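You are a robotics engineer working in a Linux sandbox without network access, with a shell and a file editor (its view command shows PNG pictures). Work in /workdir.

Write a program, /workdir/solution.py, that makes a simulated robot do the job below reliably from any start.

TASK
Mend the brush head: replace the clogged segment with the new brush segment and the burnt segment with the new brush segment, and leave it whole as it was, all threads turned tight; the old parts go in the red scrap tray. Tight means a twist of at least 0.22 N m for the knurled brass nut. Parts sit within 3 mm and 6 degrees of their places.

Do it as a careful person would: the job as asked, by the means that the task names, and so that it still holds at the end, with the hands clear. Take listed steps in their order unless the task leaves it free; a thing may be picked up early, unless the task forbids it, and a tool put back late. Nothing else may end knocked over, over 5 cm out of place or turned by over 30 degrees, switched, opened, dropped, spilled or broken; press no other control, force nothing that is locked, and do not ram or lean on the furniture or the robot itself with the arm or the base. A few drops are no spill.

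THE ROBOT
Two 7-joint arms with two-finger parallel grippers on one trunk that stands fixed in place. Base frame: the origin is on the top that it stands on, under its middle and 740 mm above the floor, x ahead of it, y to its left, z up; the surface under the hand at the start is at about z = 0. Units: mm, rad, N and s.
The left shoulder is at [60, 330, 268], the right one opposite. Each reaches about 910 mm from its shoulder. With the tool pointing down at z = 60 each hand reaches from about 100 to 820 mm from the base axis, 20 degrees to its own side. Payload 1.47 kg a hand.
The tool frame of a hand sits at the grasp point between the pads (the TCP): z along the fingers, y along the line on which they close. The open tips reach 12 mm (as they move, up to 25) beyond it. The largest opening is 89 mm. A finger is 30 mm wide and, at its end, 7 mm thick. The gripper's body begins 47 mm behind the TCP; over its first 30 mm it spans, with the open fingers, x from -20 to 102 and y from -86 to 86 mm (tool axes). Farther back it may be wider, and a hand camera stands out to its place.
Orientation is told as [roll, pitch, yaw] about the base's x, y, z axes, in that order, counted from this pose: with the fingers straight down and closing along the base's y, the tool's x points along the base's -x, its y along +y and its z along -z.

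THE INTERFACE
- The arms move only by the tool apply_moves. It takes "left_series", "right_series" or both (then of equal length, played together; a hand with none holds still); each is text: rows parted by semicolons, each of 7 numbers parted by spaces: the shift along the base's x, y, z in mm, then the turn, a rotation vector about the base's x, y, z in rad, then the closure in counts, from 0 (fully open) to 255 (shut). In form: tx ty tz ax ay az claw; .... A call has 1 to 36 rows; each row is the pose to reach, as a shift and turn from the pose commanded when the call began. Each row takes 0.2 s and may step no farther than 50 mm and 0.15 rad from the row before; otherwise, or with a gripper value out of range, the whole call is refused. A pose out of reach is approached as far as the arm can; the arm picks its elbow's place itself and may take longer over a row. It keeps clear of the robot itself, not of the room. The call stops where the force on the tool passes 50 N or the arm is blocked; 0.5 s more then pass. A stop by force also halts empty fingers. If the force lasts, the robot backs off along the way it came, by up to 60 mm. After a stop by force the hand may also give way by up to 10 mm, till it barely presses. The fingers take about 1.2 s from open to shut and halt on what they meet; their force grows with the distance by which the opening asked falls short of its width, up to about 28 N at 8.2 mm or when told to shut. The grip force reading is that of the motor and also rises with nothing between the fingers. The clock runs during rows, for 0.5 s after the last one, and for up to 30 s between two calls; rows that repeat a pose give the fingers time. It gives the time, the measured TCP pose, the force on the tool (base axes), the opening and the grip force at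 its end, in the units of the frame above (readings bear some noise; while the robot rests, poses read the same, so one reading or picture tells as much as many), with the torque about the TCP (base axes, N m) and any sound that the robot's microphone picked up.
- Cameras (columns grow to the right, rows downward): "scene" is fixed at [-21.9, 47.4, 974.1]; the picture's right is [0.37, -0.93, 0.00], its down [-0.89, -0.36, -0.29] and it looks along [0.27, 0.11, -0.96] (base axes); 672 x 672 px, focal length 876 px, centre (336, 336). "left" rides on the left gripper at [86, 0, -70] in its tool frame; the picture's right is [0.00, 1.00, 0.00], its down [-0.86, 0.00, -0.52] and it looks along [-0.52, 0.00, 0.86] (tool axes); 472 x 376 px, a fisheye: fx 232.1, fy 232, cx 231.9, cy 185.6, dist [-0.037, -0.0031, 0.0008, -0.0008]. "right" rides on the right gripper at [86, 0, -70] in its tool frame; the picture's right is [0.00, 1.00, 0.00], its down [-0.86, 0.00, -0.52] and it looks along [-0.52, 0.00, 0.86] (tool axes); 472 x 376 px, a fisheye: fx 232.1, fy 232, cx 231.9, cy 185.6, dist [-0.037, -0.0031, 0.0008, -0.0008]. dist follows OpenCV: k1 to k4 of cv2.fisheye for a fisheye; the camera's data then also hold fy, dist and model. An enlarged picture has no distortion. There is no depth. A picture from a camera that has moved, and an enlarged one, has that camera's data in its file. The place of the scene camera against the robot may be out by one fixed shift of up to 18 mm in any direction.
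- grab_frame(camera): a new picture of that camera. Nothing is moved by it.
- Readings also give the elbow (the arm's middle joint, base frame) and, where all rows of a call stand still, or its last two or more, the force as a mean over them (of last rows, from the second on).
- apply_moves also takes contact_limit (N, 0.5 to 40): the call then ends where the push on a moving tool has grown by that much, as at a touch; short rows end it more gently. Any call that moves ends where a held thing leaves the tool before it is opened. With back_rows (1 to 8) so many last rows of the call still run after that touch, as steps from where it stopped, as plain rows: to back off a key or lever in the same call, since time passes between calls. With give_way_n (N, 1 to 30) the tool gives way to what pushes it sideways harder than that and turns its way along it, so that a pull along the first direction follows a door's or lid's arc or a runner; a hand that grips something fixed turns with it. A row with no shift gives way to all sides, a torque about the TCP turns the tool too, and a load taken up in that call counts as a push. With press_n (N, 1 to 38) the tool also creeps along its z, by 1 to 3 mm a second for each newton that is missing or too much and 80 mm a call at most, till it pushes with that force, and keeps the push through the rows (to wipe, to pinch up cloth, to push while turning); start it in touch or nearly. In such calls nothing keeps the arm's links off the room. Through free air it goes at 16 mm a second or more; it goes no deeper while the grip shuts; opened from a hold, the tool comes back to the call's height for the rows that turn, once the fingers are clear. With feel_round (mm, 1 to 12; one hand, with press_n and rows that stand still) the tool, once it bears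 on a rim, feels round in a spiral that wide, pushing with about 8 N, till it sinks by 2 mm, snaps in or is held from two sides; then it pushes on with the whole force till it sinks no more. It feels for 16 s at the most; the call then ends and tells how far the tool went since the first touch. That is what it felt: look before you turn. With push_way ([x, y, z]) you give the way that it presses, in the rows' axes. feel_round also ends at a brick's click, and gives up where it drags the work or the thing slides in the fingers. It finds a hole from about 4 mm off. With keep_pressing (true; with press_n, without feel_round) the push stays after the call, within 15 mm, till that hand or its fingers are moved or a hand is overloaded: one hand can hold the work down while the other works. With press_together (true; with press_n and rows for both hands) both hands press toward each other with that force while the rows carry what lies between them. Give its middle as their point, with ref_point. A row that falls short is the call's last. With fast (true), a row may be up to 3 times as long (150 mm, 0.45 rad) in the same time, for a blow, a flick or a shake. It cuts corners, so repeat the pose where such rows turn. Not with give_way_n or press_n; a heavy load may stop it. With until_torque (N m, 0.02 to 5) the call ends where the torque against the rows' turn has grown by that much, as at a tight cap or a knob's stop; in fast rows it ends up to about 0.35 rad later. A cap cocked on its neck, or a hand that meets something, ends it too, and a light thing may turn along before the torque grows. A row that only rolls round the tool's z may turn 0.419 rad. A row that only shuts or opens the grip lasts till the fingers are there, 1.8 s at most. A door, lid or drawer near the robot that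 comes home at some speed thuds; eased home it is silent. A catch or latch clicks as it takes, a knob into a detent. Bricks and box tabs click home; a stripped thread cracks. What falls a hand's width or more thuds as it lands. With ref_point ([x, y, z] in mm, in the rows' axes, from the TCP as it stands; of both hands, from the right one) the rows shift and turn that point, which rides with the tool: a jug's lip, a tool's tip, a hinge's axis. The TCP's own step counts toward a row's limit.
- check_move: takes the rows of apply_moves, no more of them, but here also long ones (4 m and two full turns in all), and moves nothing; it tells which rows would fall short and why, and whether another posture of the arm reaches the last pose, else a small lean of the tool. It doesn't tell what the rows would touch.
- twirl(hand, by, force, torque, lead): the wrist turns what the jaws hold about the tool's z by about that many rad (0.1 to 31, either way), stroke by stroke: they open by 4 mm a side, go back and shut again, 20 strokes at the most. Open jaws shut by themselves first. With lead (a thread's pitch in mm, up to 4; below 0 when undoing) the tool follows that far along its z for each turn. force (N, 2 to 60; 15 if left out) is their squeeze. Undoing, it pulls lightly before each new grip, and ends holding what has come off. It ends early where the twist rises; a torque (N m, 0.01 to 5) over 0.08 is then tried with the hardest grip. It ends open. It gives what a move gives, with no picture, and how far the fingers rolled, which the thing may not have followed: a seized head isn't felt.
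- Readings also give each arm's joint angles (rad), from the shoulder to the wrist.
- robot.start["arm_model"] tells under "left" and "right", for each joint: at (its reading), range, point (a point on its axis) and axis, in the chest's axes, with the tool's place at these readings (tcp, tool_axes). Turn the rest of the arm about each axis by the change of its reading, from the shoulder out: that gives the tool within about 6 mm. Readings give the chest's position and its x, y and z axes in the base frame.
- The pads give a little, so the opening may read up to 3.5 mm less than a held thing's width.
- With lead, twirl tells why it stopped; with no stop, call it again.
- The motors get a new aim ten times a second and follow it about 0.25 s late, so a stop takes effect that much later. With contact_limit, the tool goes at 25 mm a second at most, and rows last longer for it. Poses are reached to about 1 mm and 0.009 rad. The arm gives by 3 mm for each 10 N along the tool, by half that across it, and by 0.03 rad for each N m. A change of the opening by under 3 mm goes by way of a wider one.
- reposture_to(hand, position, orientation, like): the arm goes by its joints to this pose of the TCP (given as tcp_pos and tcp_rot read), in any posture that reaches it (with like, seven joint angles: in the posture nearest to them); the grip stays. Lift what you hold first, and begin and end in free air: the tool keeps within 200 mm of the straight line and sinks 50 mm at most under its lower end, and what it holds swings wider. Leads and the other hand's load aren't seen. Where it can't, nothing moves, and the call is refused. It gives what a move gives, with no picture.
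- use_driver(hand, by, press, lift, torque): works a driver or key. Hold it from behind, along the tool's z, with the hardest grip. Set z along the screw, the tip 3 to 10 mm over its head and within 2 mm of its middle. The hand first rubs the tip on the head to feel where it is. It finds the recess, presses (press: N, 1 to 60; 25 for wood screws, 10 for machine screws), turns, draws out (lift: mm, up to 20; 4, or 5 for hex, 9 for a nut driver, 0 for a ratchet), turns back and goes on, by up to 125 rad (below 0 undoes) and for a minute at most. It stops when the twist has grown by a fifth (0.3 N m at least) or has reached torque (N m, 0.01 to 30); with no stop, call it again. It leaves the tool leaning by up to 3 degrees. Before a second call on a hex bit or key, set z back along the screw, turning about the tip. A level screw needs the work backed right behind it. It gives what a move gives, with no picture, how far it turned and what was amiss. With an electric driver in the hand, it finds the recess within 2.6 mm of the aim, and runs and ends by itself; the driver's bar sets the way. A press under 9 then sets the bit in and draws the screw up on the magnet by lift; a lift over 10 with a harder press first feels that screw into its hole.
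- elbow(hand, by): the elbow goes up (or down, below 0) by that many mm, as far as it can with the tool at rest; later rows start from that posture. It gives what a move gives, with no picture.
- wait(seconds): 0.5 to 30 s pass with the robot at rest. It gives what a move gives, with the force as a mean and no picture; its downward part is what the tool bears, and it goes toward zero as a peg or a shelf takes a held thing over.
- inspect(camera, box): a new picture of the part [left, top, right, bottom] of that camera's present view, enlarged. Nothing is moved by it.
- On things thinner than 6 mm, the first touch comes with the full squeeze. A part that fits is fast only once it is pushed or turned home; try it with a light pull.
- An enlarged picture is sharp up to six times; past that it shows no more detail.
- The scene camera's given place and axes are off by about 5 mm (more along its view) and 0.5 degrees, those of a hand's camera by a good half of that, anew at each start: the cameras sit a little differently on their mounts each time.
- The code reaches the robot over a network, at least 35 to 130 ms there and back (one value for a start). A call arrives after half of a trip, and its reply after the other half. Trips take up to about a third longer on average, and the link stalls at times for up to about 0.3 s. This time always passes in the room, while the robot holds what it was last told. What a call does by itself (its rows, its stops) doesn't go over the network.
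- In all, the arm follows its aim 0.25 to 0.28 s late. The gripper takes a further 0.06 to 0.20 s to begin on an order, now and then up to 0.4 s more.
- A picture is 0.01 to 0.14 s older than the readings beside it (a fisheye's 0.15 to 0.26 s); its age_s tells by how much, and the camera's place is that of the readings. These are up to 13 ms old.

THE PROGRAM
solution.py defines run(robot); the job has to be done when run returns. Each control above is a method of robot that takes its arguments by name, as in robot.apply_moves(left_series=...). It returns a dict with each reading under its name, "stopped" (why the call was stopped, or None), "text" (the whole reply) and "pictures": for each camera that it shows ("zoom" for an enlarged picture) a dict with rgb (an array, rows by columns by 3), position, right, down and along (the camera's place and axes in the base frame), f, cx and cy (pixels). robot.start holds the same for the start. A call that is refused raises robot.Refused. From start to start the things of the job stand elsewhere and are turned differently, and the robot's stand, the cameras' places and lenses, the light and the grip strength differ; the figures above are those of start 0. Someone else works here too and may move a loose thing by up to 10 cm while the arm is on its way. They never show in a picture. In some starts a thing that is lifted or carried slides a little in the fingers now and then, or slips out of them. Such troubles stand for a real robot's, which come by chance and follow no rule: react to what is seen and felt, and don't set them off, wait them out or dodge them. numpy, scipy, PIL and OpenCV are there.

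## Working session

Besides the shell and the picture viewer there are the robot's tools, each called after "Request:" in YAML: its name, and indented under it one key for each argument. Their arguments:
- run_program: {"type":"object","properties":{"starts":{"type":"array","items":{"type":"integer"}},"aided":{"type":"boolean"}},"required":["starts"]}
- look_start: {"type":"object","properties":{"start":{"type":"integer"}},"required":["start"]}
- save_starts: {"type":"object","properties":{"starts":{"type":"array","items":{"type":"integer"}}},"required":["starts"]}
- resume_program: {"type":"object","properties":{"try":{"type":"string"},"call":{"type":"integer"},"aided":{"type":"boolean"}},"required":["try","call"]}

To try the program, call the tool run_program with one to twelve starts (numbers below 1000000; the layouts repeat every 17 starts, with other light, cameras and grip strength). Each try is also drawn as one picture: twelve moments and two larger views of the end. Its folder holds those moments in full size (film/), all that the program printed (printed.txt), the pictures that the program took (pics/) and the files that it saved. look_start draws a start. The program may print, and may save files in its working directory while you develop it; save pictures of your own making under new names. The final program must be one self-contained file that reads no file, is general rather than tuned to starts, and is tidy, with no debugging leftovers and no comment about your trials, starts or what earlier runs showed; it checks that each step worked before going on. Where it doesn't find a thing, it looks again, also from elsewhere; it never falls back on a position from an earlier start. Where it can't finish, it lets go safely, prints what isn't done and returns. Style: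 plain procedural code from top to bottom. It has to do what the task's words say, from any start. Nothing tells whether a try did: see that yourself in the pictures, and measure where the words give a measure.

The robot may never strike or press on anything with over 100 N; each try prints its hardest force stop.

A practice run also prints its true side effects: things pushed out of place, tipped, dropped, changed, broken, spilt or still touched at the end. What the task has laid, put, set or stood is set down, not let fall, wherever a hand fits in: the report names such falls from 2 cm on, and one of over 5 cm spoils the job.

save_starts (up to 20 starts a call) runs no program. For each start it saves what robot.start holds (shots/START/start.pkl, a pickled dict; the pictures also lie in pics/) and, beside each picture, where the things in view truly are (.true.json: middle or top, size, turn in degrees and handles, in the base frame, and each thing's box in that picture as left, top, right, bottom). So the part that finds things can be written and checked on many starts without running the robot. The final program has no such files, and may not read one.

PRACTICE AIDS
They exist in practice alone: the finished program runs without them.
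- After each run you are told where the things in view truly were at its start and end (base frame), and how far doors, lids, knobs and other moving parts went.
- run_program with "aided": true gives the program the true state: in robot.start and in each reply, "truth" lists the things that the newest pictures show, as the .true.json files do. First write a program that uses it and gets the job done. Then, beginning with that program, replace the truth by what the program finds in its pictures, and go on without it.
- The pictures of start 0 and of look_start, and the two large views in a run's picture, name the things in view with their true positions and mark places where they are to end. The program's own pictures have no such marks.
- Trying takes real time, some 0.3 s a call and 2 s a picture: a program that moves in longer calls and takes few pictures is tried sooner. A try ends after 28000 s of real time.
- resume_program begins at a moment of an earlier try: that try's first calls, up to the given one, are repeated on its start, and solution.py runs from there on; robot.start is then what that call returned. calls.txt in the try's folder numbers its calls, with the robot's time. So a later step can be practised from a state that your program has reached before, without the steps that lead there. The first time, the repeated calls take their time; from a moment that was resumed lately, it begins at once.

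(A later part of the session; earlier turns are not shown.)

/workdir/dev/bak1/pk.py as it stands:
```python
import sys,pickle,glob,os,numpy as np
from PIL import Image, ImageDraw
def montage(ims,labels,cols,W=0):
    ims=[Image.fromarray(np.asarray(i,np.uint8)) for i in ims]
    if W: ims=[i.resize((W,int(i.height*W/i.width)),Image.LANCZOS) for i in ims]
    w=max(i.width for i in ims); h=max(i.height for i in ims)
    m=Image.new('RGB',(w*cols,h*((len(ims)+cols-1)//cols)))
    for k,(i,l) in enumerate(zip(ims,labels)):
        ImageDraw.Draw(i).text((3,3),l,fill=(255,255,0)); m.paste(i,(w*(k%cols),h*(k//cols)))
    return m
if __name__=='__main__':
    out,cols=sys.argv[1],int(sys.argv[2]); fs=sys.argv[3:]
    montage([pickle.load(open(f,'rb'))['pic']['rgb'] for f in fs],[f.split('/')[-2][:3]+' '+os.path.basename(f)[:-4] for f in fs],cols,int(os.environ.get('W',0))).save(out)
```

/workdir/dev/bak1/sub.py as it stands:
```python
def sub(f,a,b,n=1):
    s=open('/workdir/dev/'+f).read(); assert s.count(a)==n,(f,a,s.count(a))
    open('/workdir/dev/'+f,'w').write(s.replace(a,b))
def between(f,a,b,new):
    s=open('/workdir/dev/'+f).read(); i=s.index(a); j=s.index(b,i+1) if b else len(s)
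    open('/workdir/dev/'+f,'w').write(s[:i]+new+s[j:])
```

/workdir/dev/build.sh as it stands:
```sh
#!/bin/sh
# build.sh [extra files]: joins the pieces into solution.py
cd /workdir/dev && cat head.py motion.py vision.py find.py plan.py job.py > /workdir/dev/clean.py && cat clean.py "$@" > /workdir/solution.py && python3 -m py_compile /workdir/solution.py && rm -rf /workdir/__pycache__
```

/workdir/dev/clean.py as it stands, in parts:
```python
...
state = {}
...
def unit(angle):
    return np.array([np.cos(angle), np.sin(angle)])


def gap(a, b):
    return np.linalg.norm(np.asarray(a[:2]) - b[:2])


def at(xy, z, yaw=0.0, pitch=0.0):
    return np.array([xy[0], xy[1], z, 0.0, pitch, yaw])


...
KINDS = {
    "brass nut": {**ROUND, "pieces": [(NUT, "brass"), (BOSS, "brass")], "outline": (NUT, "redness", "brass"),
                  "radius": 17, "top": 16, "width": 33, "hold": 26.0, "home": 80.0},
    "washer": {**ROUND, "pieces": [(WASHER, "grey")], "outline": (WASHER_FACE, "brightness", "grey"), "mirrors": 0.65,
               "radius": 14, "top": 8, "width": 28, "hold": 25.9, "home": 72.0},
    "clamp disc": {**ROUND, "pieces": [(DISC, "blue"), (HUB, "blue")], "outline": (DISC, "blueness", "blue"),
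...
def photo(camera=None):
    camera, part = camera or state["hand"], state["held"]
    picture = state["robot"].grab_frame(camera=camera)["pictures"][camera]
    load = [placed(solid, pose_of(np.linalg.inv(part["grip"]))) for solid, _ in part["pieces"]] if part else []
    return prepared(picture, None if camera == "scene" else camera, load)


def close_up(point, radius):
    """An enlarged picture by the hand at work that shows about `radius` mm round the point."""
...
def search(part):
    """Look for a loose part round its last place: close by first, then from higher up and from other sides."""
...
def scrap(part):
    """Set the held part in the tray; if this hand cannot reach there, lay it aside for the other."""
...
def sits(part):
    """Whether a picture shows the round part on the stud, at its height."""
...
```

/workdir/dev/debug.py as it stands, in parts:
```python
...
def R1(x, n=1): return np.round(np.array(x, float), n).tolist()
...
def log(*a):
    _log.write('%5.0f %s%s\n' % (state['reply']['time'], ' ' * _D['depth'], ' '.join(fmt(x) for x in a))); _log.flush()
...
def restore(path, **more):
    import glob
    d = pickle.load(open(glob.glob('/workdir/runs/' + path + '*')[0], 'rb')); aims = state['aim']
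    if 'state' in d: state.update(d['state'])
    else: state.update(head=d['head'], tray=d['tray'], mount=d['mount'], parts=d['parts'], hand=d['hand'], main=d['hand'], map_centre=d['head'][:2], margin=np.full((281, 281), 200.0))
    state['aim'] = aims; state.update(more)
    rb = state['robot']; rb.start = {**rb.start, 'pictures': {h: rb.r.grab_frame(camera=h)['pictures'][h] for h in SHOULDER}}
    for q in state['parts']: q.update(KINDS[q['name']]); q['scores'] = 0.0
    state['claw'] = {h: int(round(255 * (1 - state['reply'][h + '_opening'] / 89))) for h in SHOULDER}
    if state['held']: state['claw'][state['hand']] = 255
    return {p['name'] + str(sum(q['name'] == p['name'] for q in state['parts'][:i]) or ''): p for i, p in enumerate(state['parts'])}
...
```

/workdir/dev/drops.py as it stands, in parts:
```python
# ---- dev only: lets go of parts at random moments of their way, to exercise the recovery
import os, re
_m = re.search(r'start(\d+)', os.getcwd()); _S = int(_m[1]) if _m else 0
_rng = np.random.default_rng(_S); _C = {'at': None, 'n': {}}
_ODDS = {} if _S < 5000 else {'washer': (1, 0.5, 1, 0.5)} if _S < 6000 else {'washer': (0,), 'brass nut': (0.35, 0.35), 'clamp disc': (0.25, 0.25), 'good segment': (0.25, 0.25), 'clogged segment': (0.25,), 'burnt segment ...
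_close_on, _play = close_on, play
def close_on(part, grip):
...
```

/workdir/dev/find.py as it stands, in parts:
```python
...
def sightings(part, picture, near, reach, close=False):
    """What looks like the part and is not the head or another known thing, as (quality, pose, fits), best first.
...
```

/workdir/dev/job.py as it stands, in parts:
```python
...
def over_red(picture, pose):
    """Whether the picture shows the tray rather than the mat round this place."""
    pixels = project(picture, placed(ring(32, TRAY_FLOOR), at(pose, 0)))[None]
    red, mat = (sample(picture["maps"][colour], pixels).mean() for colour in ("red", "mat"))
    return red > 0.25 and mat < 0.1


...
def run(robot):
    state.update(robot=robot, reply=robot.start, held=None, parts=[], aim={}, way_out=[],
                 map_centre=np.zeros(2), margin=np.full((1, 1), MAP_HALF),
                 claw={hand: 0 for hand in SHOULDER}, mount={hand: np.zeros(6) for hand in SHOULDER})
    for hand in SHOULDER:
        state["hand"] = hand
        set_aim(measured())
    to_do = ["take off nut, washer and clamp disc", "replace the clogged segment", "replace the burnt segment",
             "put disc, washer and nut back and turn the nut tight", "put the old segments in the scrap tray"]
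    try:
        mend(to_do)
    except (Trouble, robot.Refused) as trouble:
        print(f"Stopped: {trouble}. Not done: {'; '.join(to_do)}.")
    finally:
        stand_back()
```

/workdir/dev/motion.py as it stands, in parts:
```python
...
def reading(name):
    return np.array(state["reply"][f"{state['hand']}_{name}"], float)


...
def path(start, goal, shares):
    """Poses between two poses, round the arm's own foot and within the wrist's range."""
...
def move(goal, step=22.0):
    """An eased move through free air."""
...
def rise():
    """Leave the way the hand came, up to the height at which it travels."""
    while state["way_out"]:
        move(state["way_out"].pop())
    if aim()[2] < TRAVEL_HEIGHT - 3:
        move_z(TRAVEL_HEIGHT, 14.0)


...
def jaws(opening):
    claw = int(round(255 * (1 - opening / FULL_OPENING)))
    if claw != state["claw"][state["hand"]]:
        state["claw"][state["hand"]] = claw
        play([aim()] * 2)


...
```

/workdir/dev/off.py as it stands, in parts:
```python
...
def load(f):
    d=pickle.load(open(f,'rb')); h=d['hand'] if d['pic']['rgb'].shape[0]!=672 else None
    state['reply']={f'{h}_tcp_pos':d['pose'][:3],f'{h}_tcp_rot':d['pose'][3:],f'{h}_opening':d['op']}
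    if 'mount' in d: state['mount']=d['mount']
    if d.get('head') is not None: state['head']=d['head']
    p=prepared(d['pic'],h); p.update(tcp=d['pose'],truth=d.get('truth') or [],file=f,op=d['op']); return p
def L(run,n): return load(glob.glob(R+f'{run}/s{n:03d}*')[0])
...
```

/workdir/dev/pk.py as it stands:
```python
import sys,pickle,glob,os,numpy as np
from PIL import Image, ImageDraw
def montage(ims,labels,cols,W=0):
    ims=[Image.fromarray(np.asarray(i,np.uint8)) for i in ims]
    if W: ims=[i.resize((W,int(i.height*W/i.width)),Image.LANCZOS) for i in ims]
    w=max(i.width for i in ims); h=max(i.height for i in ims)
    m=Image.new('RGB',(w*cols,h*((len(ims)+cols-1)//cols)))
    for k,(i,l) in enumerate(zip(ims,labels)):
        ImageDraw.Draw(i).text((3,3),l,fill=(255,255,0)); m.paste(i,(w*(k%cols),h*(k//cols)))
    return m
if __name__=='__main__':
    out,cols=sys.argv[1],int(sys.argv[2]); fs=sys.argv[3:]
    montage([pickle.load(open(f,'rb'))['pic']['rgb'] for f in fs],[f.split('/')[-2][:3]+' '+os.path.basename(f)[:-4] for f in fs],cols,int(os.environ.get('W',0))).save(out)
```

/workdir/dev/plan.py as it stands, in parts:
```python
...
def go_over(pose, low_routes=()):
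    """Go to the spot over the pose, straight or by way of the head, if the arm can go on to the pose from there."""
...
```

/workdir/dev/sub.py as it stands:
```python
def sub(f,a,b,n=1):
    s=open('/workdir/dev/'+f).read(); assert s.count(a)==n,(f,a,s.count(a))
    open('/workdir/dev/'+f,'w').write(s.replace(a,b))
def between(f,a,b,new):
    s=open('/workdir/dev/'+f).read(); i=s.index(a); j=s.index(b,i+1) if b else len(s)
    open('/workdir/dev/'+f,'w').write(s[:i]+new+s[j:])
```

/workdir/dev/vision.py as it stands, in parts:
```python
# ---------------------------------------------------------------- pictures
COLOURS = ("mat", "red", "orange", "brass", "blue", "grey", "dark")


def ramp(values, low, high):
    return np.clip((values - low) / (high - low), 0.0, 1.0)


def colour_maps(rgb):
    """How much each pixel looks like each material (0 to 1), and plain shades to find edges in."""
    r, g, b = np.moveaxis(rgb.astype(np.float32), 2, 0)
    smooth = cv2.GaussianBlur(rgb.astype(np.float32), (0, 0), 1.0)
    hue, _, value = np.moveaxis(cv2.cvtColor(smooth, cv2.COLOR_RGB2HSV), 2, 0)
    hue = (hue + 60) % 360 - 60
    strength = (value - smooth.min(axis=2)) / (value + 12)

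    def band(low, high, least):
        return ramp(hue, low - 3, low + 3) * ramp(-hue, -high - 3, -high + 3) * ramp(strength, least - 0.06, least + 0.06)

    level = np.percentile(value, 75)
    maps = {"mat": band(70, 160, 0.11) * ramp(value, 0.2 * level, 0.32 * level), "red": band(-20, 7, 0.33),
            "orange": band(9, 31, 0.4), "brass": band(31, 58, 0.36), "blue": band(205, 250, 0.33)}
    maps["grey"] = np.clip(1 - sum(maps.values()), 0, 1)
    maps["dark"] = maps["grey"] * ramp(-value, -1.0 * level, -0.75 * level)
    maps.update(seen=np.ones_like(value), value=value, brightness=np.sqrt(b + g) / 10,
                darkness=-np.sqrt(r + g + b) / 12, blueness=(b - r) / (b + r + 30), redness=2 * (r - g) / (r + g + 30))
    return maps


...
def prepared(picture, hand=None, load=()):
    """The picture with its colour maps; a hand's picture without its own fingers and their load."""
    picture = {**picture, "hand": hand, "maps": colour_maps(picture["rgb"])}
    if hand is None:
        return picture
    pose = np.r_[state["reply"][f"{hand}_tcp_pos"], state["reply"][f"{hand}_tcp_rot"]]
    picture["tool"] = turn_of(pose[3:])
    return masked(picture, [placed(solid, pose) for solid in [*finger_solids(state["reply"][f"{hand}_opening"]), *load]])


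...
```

View /workdir/pics/a.png

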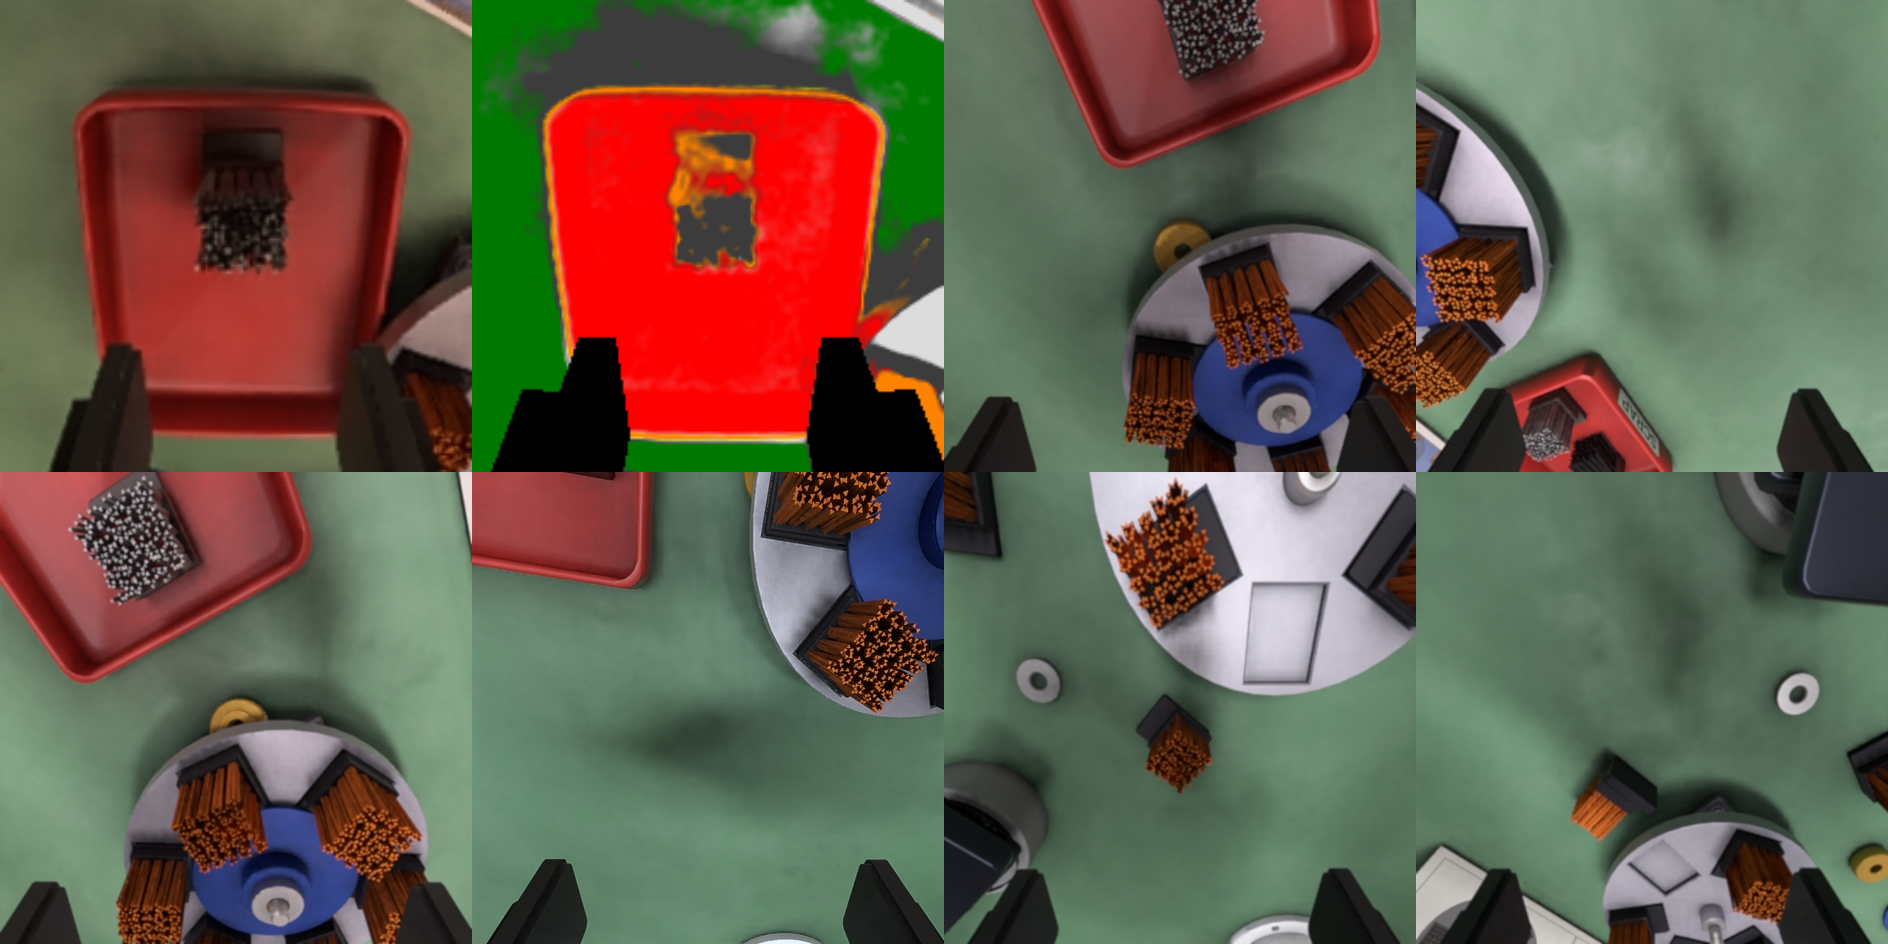

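```bash
cd /workdir/dev; cat > t7.py <<'EOF'
exec(open('/workdir/dev/off.py').read())
rows=[]
for run in sorted(glob.glob(R+'0[23]*')):
    fs=sorted(glob.glob(run+'/s00[12]_survey.pkl'))+sorted(glob.glob(run+'/*scrap.pkl'))[:1]+sorted(glob.glob(run+'/*sits.pkl'))[:1]
    if len(fs)<4: continue
    out=[]
    for f in fs:
        p=load(f); rgb=p['rgb'].astype(float); r,g,b=np.moveaxis(rgb,2,0)
        m=(g>r+4)&(g>b+4)&(g>50)
        c=np.median(rgb[m],axis=0); out+=[c[0]/c[1],c[2]/c[1]]
    rows.append((run.split('/')[-1],np.array(out),c[1]))
A=np.array([r[1] for r in rows]); print(len(A)); print(np.percentile(A,[0,5,50,95,100],axis=0))
for r in sorted(rows,key=lambda r:r[1][0]-r[1][1])[:4]+sorted(rows,key=lambda r:r[1][0]-r[1][1])[-5:]: print(*r)
print('within-run sd',np.std(A[:,2]-A[:,0]),np.std(A[:,4]-A[:,0]),np.std(A[:,6]-A[:,0]))
for f in sorted(glob.glob('/workdir/shots/*/start.pkl'))[:12]:
    s=pickle.load(open(f,'rb')); out=[]
    for k,p in s['pictures'].items():
        rgb=p['rgb'].astype(float); r,g,b=np.moveaxis(rgb,2,0); m=(g>r+4)&(g>b+4)&(g>50); c=np.median(rgb[m],axis=0); out.append((k,round(m.mean(),2),round(c[0]/c[1],2),round(c[2]/c[1],2)))
    print(f.split('/')[-2],[tuple(map(str,o)) for o in out])
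EOF
python3 t7.py | tr -d "'"
```

```text
28
[[0.74 0.71 0.73 0.71 0.73 0.71 0.73 0.71]
 [0.74 0.73 0.73 0.73 0.73 0.72 0.73 0.73]
 [0.78 0.79 0.77 0.79 0.77 0.78 0.78 0.79]
 [0.82 0.86 0.82 0.86 0.84 0.85 0.82 0.85]
 [0.91 0.86 0.9  0.86 0.91 0.87 0.9  0.86]]
029_start5005 [0.75 0.86 0.75 0.86 0.73 0.85 0.74 0.86] 133.0
030_start5005 [0.75 0.86 0.75 0.86 0.73 0.85 0.74 0.86] 140.0
029_start5009 [0.74 0.85 0.73 0.84 0.74 0.85 0.73 0.85] 138.0
030_start5018 [0.74 0.84 0.74 0.84 0.76 0.87 0.75 0.84] 132.0
030_start5019 [0.82 0.78 0.81 0.77 0.82 0.78 0.82 0.78] 135.0
030_start5001 [0.8  0.75 0.81 0.75 0.85 0.73 0.82 0.76] 136.0
029_start5013 [0.8  0.73 0.8  0.72 0.82 0.72 0.79 0.72] 141.0
030_start5020 [0.82 0.75 0.82 0.74 0.8  0.73 0.82 0.75] 161.0
036_start6002 [0.91 0.71 0.9  0.71 0.91 0.71 0.9  0.71] 128.0
within-run sd 0.006036709758386085 0.014411412802699385 0.006567073765126399
0 [(scene, 0.45, 0.79, 0.79), (right, 0.22, 0.79, 0.8), (left, 0.32, 0.75, 0.8)]
1 [(scene, 0.58, 0.83, 0.78), (right, 0.24, 0.76, 0.82), (left, 0.44, 0.8, 0.79)]
10 [(scene, 0.56, 0.76, 0.8), (right, 0.32, 0.79, 0.78), (left, 0.46, 0.81, 0.78)]
11 [(scene, 0.59, 0.79, 0.79), (right, 0.4, 0.78, 0.78), (left, 0.43, 0.76, 0.79)]
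12 [(scene, 0.46, 0.84, 0.76), (right, 0.46, 0.77, 0.79), (left, 0.26, 0.78, 0.78)]
13 [(scene, 0.57, 0.75, 0.77), (right, 0.35, 0.78, 0.78), (left, 0.43, 0.78, 0.77)]
14 [(scene, 0.5, 0.77, 0.83), (right, 0.33, 0.79, 0.81), (left, 0.24, 0.79, 0.8)]
15 [(scene, 0.37, 0.78, 0.76), (right, 0.34, 0.8, 0.73), (left, 0.26, 0.83, 0.75)]
16 [(scene, 0.47, 0.77, 0.81), (right, 0.34, 0.81, 0.75), (left, 0.43, 0.77, 0.8)]
2 [(scene, 0.45, 0.8, 0.78), (right, 0.44, 0.77, 0.81), (left, 0.39, 0.79, 0.79)]
3 [(scene, 0.47, 0.81, 0.75), (right, 0.31, 0.79, 0.78), (left, 0.3, 0.8, 0.78)]
4 [(scene, 0.54, 0.78, 0.81), (right, 0.34, 0.8, 0.8), (left, 0.43, 0.78, 0.82)]
```

```bash
cd /workdir/dev; cat > t8.py <<'EOF'
# offline: the check after setting a segment in the tray
exec(open('/workdir/dev/off.py').read())
from multiprocessing import Pool
def one(f):
    d=pickle.load(open(f,'rb'))
    if 'state' not in d: return []
    state.update(d['state']); p=load(f)
    for q in state['parts']: q.update(KINDS[q['name']]); q['scores']=0.0
    c=[q for q in state['parts'] if q['place']=='tray']; part=min(c,key=lambda q:gap(q['pose'],d['pose']))
    s=sightings(part,p,part['pose'],40,True)
    return [(s[0][0] if s else 0,f[14:],part['name'],bool(s) and over_red(p,s[0][1]))]
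fs=[f for run in sorted(glob.glob(R+sys.argv[1]+'*')) for f in sorted(glob.glob(run+'/s*scrap.pkl'))]
with Pool(2) as P: res=sorted(x for r in P.map(one,fs) for x in r)
print(len(res),np.median([r[0] for r in res]),sum(r[3] for r in res))
for r in res[:6]: print(*r)
EOF
python3 t8.py '0[23][0689]'; python3 t3.py '0[23][0689]' > /tmp/before.txt; head -1 /tmp/before.txt; python3 - <<'EOF'
from sub import *
sub('vision.py','''def colour_maps(rgb):
    """How much each pixel looks like each material (0 to 1), and plain shades to find edges in."""
    r, g, b = np.moveaxis(rgb.astype(np.float32), 2, 0)
    smooth = cv2.GaussianBlur(rgb.astype(np.float32), (0, 0), 1.0)''','''def white_balance(rgb):
    """The gains that undo a camera's colour cast, from the green mat in one of its pictures."""
    r, g, b = np.moveaxis(rgb.astype(float), 2, 0)
    mat = (r + b < 1.8 * g) & (r < 1.1 * g) & (g > 50)
    if mat.mean() < 0.05:
        return np.ones(3)
    gains = MAT_COLOUR / np.median(rgb[mat], axis=0)
    return gains / gains[1]


def colour_maps(rgb, gains):
    """How much each pixel looks like each material (0 to 1), and plain shades to find edges in."""
    rgb = np.minimum(rgb * gains, 255 * gains.min()).astype(np.float32)
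    r, g, b = np.moveaxis(rgb, 2, 0)
    smooth = cv2.GaussianBlur(rgb, (0, 0), 1.0)''')
sub('vision.py','''"grey", "dark")

''','''"grey", "dark")
MAT_COLOUR = np.array([0.78, 1.0, 0.79])

''')
sub('vision.py','''0.32 * level), "red": band(-20, 7, 0.33),
''','''0.32 * level),
            "red": band(-20, 7, 0.33) * ramp(value, 0.25 * level, 0.4 * level),
''')
sub('vision.py','colour_maps(picture["rgb"])}','colour_maps(picture["rgb"], state["gains"][hand or "scene"])}')
sub('job.py','''                 claw={hand''','''                 gains={camera: white_balance(picture["rgb"]) for camera, picture in robot.start["pictures"].items()},
                 claw={hand''')
sub('off.py',"    p=prepared(d['pic'],h);","""    import os
    wide=[g for g in sorted(glob.glob(os.path.dirname(f)+'/s*.pkl')) if any(t in g for t in ('survey','scrap','follow'))]
    w=next((e for e in (pickle.load(open(g,'rb')) for g in wide) if e['hand']==d['hand']),d)
    state['gains']={h or 'scene':white_balance(w['pic']['rgb'])}
    p=prepared(d['pic'],h);""")
sub('debug.py',"    rb = state['robot'];","    rb = state['robot'];")
EOF
./build.sh debug.py drops.py; python3 t8.py '0[23][0689]'; python3 t3.py '0[23][0689]' > /tmp/after.txt; head -7 /tmp/after.txt; diff <(cut -c1-45 /tmp/before.txt | tail -n +8) <(cut -c1-45 /tmp/after.txt | tail -n +8)
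```

```text
97 0.8137643337249756 96
0 036_start6002/s008_scrap.pkl clogged segment False
0.5131258 036_start6002/s015_scrap.pkl burnt segment True
0.547141 026_start54/s028_scrap.pkl burnt segment True
0.5501338 030_start5001/s060_scrap.pkl burnt segment True
0.5513878 026_start25/s014_scrap.pkl burnt segment True
0.5937934 036_start6011/s016_scrap.pkl burnt segment True
706 of 811
97 0.88965374 97
0.6561879 036_start6008/s016_scrap.pkl burnt segment True
0.7018561 026_start54/s025_scrap.pkl clogged segment True
0.72725224 026_start66/s025_scrap.pkl clogged segment True
0.7311713 030_start5020/s028_scrap.pkl burnt segment True
0.74399626 036_start6005/s013_scrap.pkl burnt segment True
0.7525428 036_start6001/s041_scrap.pkl burnt segment True
704 of 811
brass nut 69 rms [0.86 0.62 0.48]
washer 210 rms [0.74 0.68 0.42]
clamp disc 63 rms [0.76 0.98 0.4 ]
good segment 310 rms [1.15 1.06 0.5 ]
clogged segment 7 rms [1.8  2.33 1.2 ]
burnt segment 6 rms [0.9  2.03 0.92]
1a2
> 026_start51/s019_pick good segment True [ 7. 
13,14c14
< 026_start60/s014_sear good segment True [ 3.6
< 026_start65/s010_pick washer True [4.1 0.2 0.
---
> 026_start60/s014_sear good segment True [ 3.9
19a20
> 028_start5004/s009_sear washer False [235.  5
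39c40
< 029_start5017/s049_look washer True [ 0.7 -8.
---
> 029_start5017/s049_look washer True [ 0.8 -6.
79a81
> 036_start6001/s039_pick burnt segment True [ 
81c83
< 036_start6002/s029_pick clogged segment False
---
> 036_start6002/s029_pick clogged segment True 
83c85
< 036_start6002/s031_pick clogged segment False
---
> 036_start6002/s031_pick clogged segment True 
```

```bash
cd /workdir/dev; grep -E " 56[0-6]\.. s" ../runs/036_start6007/calls.txt; cat > exp7.py <<'EOF'
def mend(to_do):
    P=restore('036_start6007/s031'); state['held']=None; jaws(89)
    h=state['head']
    for az,back,z,pitch in ((1.3,150,170,0),(1.5,150,90,1.0),(2.6,190,70,1.25),(3.3,190,70,1.25)):
        pose=at(h[:2]+back*unit(az),z,az+(np.pi if pitch==0 else 0),pitch)
        if go_over(pose): move(pose); photo(); close_up(np.r_[h[:2]+60*unit(az),20],80); print(az,R1(reading('joint angles'),2))
        else: print('no',az)
        rise()
def stand_back(): pass
EOF
python3 - <<'EOF'
from sub import *
sub('debug.py',"    for q in state['parts']: q.update(KINDS","    state['gains'] = {'scene': np.ones(3), **{h: white_balance(p['rgb']) for h, p in rb.start['pictures'].items()}}\n    for q in state['parts']: q.update(KINDS")
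EOF
./build.sh debug.py exp7.py
```

```text
310 561.3 s apply_moves
311 561.3 s inspect
312 562.1 s check_move
313 564.9 s apply_moves
314 564.9 s inspect
315 565.1 s check_move
```

Request:
resume_program:
  try: "036_start6007"
  call: 313
  aided: true

```text
start 6007: the program ran to its end; ended at 594 s after 19 calls; force stops 0; side effects: none; picture: runs/037_start6007/film.png
truly, at the start (base frame, mm): brush segment middle [274.0, -38.0, 26.0], turned -159.0 degrees; brush segment middle [380.0, 2.0, 72.0], turned -75.0 degrees; brush segment middle [422.0, 45.0, 72.0], turned -15.0 degrees; brush segment middle [406.0, 103.0, 72.0], turned 45.0 degrees; brush segment middle [216.0, -95.0, 26.0], turned 103.0 degrees; brush segment middle [306.0, 76.0, 72.0], turned 165.0 degrees; clamp disc middle [364.0, 60.0, 63.0], turned -135.0 degrees; steel washer middle [364.0, 60.0, 76.0], turned -135.0 degrees; knurled brass nut middle [364.0, 60.0, 88.0], turned -135.0 degrees; clogged segment middle [322.0, 18.0, 72.0], turned -135.0 degrees; burnt segment middle [349.0, 118.0, 72.0], turned 105.0 degrees; red scrap tray top [534.0, 202.0, 4.0], turned -135.0 degrees; leaflet middle [534.0, -127.0, 133.0], turned -135.0 degrees; scrap tray middle [534.0, 202.0, 18.0], turned -135.0 degrees
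truly, at the end (base frame, mm): brush segment middle [322.0, 17.0, 72.0], turned -135.0 degrees; brush segment middle [380.0, 2.0, 72.0], turned -75.0 degrees; brush segment middle [422.0, 45.0, 72.0], turned -15.0 degrees; brush segment middle [406.0, 103.0, 72.0], turned 45.0 degrees; brush segment middle [349.0, 118.0, 72.0], turned 105.0 degrees; brush segment middle [306.0, 76.0, 72.0], turned 165.0 degrees; clamp disc middle [364.0, 60.0, 63.0], turned -116.0 degrees; steel washer middle [364.0, 61.0, 76.0], turned 174.0 degrees; knurled brass nut middle [429.0, 103.0, 13.0], turned 53.0 degrees; clogged segment middle [505.0, 174.0, 30.0], turned -135.0 degrees; burnt segment middle [556.0, 224.0, 26.0], turned 45.0 degrees; red scrap tray top [536.0, 202.0, 4.0], turned -136.0 degrees; scrap tray middle [536.0, 202.0, 18.0], turned -136.0 degrees; leaflet middle [534.0, -127.0, 133.0], turned -135.0 degrees
1.3 [-0.51, -0.41, 0.82, 2.49, 0.36, 0.97, 1.35]
1.5 [1.42, -0.88, -1.72, 2.7, 0.12, 0.65, -1.96]
no 2.6
no 3.3
sim time 594
```

```bash
cd /workdir; python3 dev/pk.py pics/a.png 4 runs/037_start6007/*.pkl; cut -c1-200 runs/037_start6007/log.txt
```

```text
  579 pic 1 mend
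  579 pic 2 mend
  592 pic 3 mend
  592 pic 4 mend
  594 check_move: left hand would fall short: row 3.., 14 (row 3: joint 4 at its end (1 is at the shoulder); short by 6.0 mm and 0.035 rad; no clear
  594 check_move: left hand would fall short: row 17.., 28 (row 17: the arm would meet the robot's body; short by 5.0 mm and 0.0 rad; no clear postu
  594 check_move: left hand would fall short: row 3.., 14 (row 3: joint 4 at its end (1 is at the shoulder); short by 39.0 mm and 0.262 rad; no clea
  594 check_move: left hand would fall short: row 19.., 28 (row 19: the arm would meet the robot's body; short by 28.0 mm and 0.0 rad; no clear post
```

View /workdir/pics/a.png

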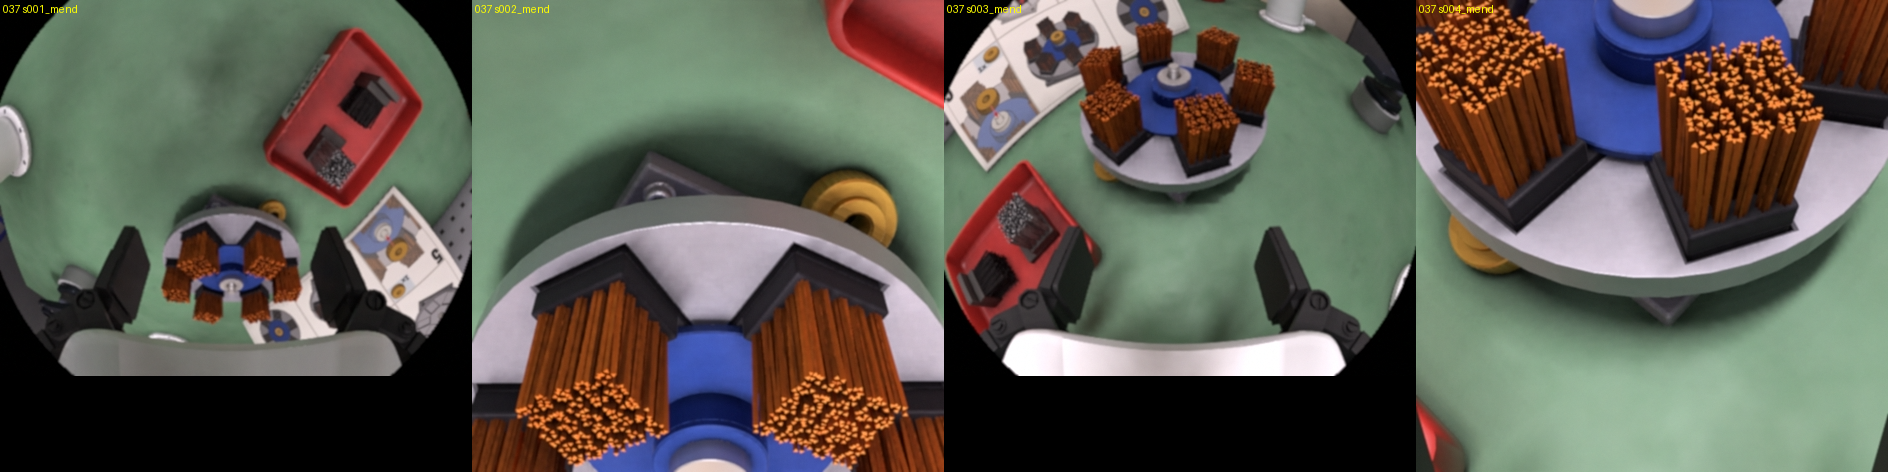

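```bash
cd /workdir; ls runs | tail -3; grep -n "def recover\|def white_balance\|def shows_boss\|SHIFTS" dev/*.py | grep -v clean; grep -h "find_on_head.*None" runs/02[6-9]*/log.txt runs/03[06]*/log.txt | wc -l; python3 - <<'EOF'
import glob,re,numpy as np
rs={}
for f in sorted(glob.glob('/workdir/runs/0[23]*/log.txt')):
    if f.split('/')[-2][:3] in ('031','032','033','034','035','037'): continue
    t=open(f).read(); m=re.search(r'name_segments .*?\[(\S+) (\S+) ',t)
    if not m: continue
    h=np.array([float(m[1]),float(m[2])])
    for name,x,y,z in re.findall(r'find_on_head (brass nut|washer|clamp disc) None \(\([^,]*, \((\S+), (\S+), (\S+)\)\)',t):
        rs.setdefault(name,[]).append((int(np.hypot(float(x)-h[0],float(y)-h[1])),int(float(z))))
for k,v in rs.items(): print(k,sorted(set(v)))
EOF
```

```text
036_start6011
036_start6012
037_start6007
dev/find.py:96:def shows_boss(picture, pose):
dev/job.py:2:SLANT, PLAY, SHIFTS = 0.95, 13, (0, -6, 6, -11, 11)
dev/job.py:26:                for yaw in YAWS[::3] for shift in SHIFTS]
dev/job.py:38:    options = [(5.0 + 0.2 * abs(shift), at(middle[:2] + shift * unit(yaw), z, yaw)) for yaw in yaws for shift in SHIFTS]
dev/job.py:501:def recover(part, trouble):
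dev/vision.py:10:def white_balance(rgb):
92Traceback (most recent call last):
  File "<stdin>", line 9, in <module>
ValueError: could not convert string to float: '10.00)'
```

```bash
cd /workdir; mkdir -p dev/bak3 && cp dev/{head,motion,vision,find,plan,job}.py dev/bak3/; dev/build.sh; wc -l solution.py; grep -c DEBUG solution.py
```

```text
1629 solution.py
0
```

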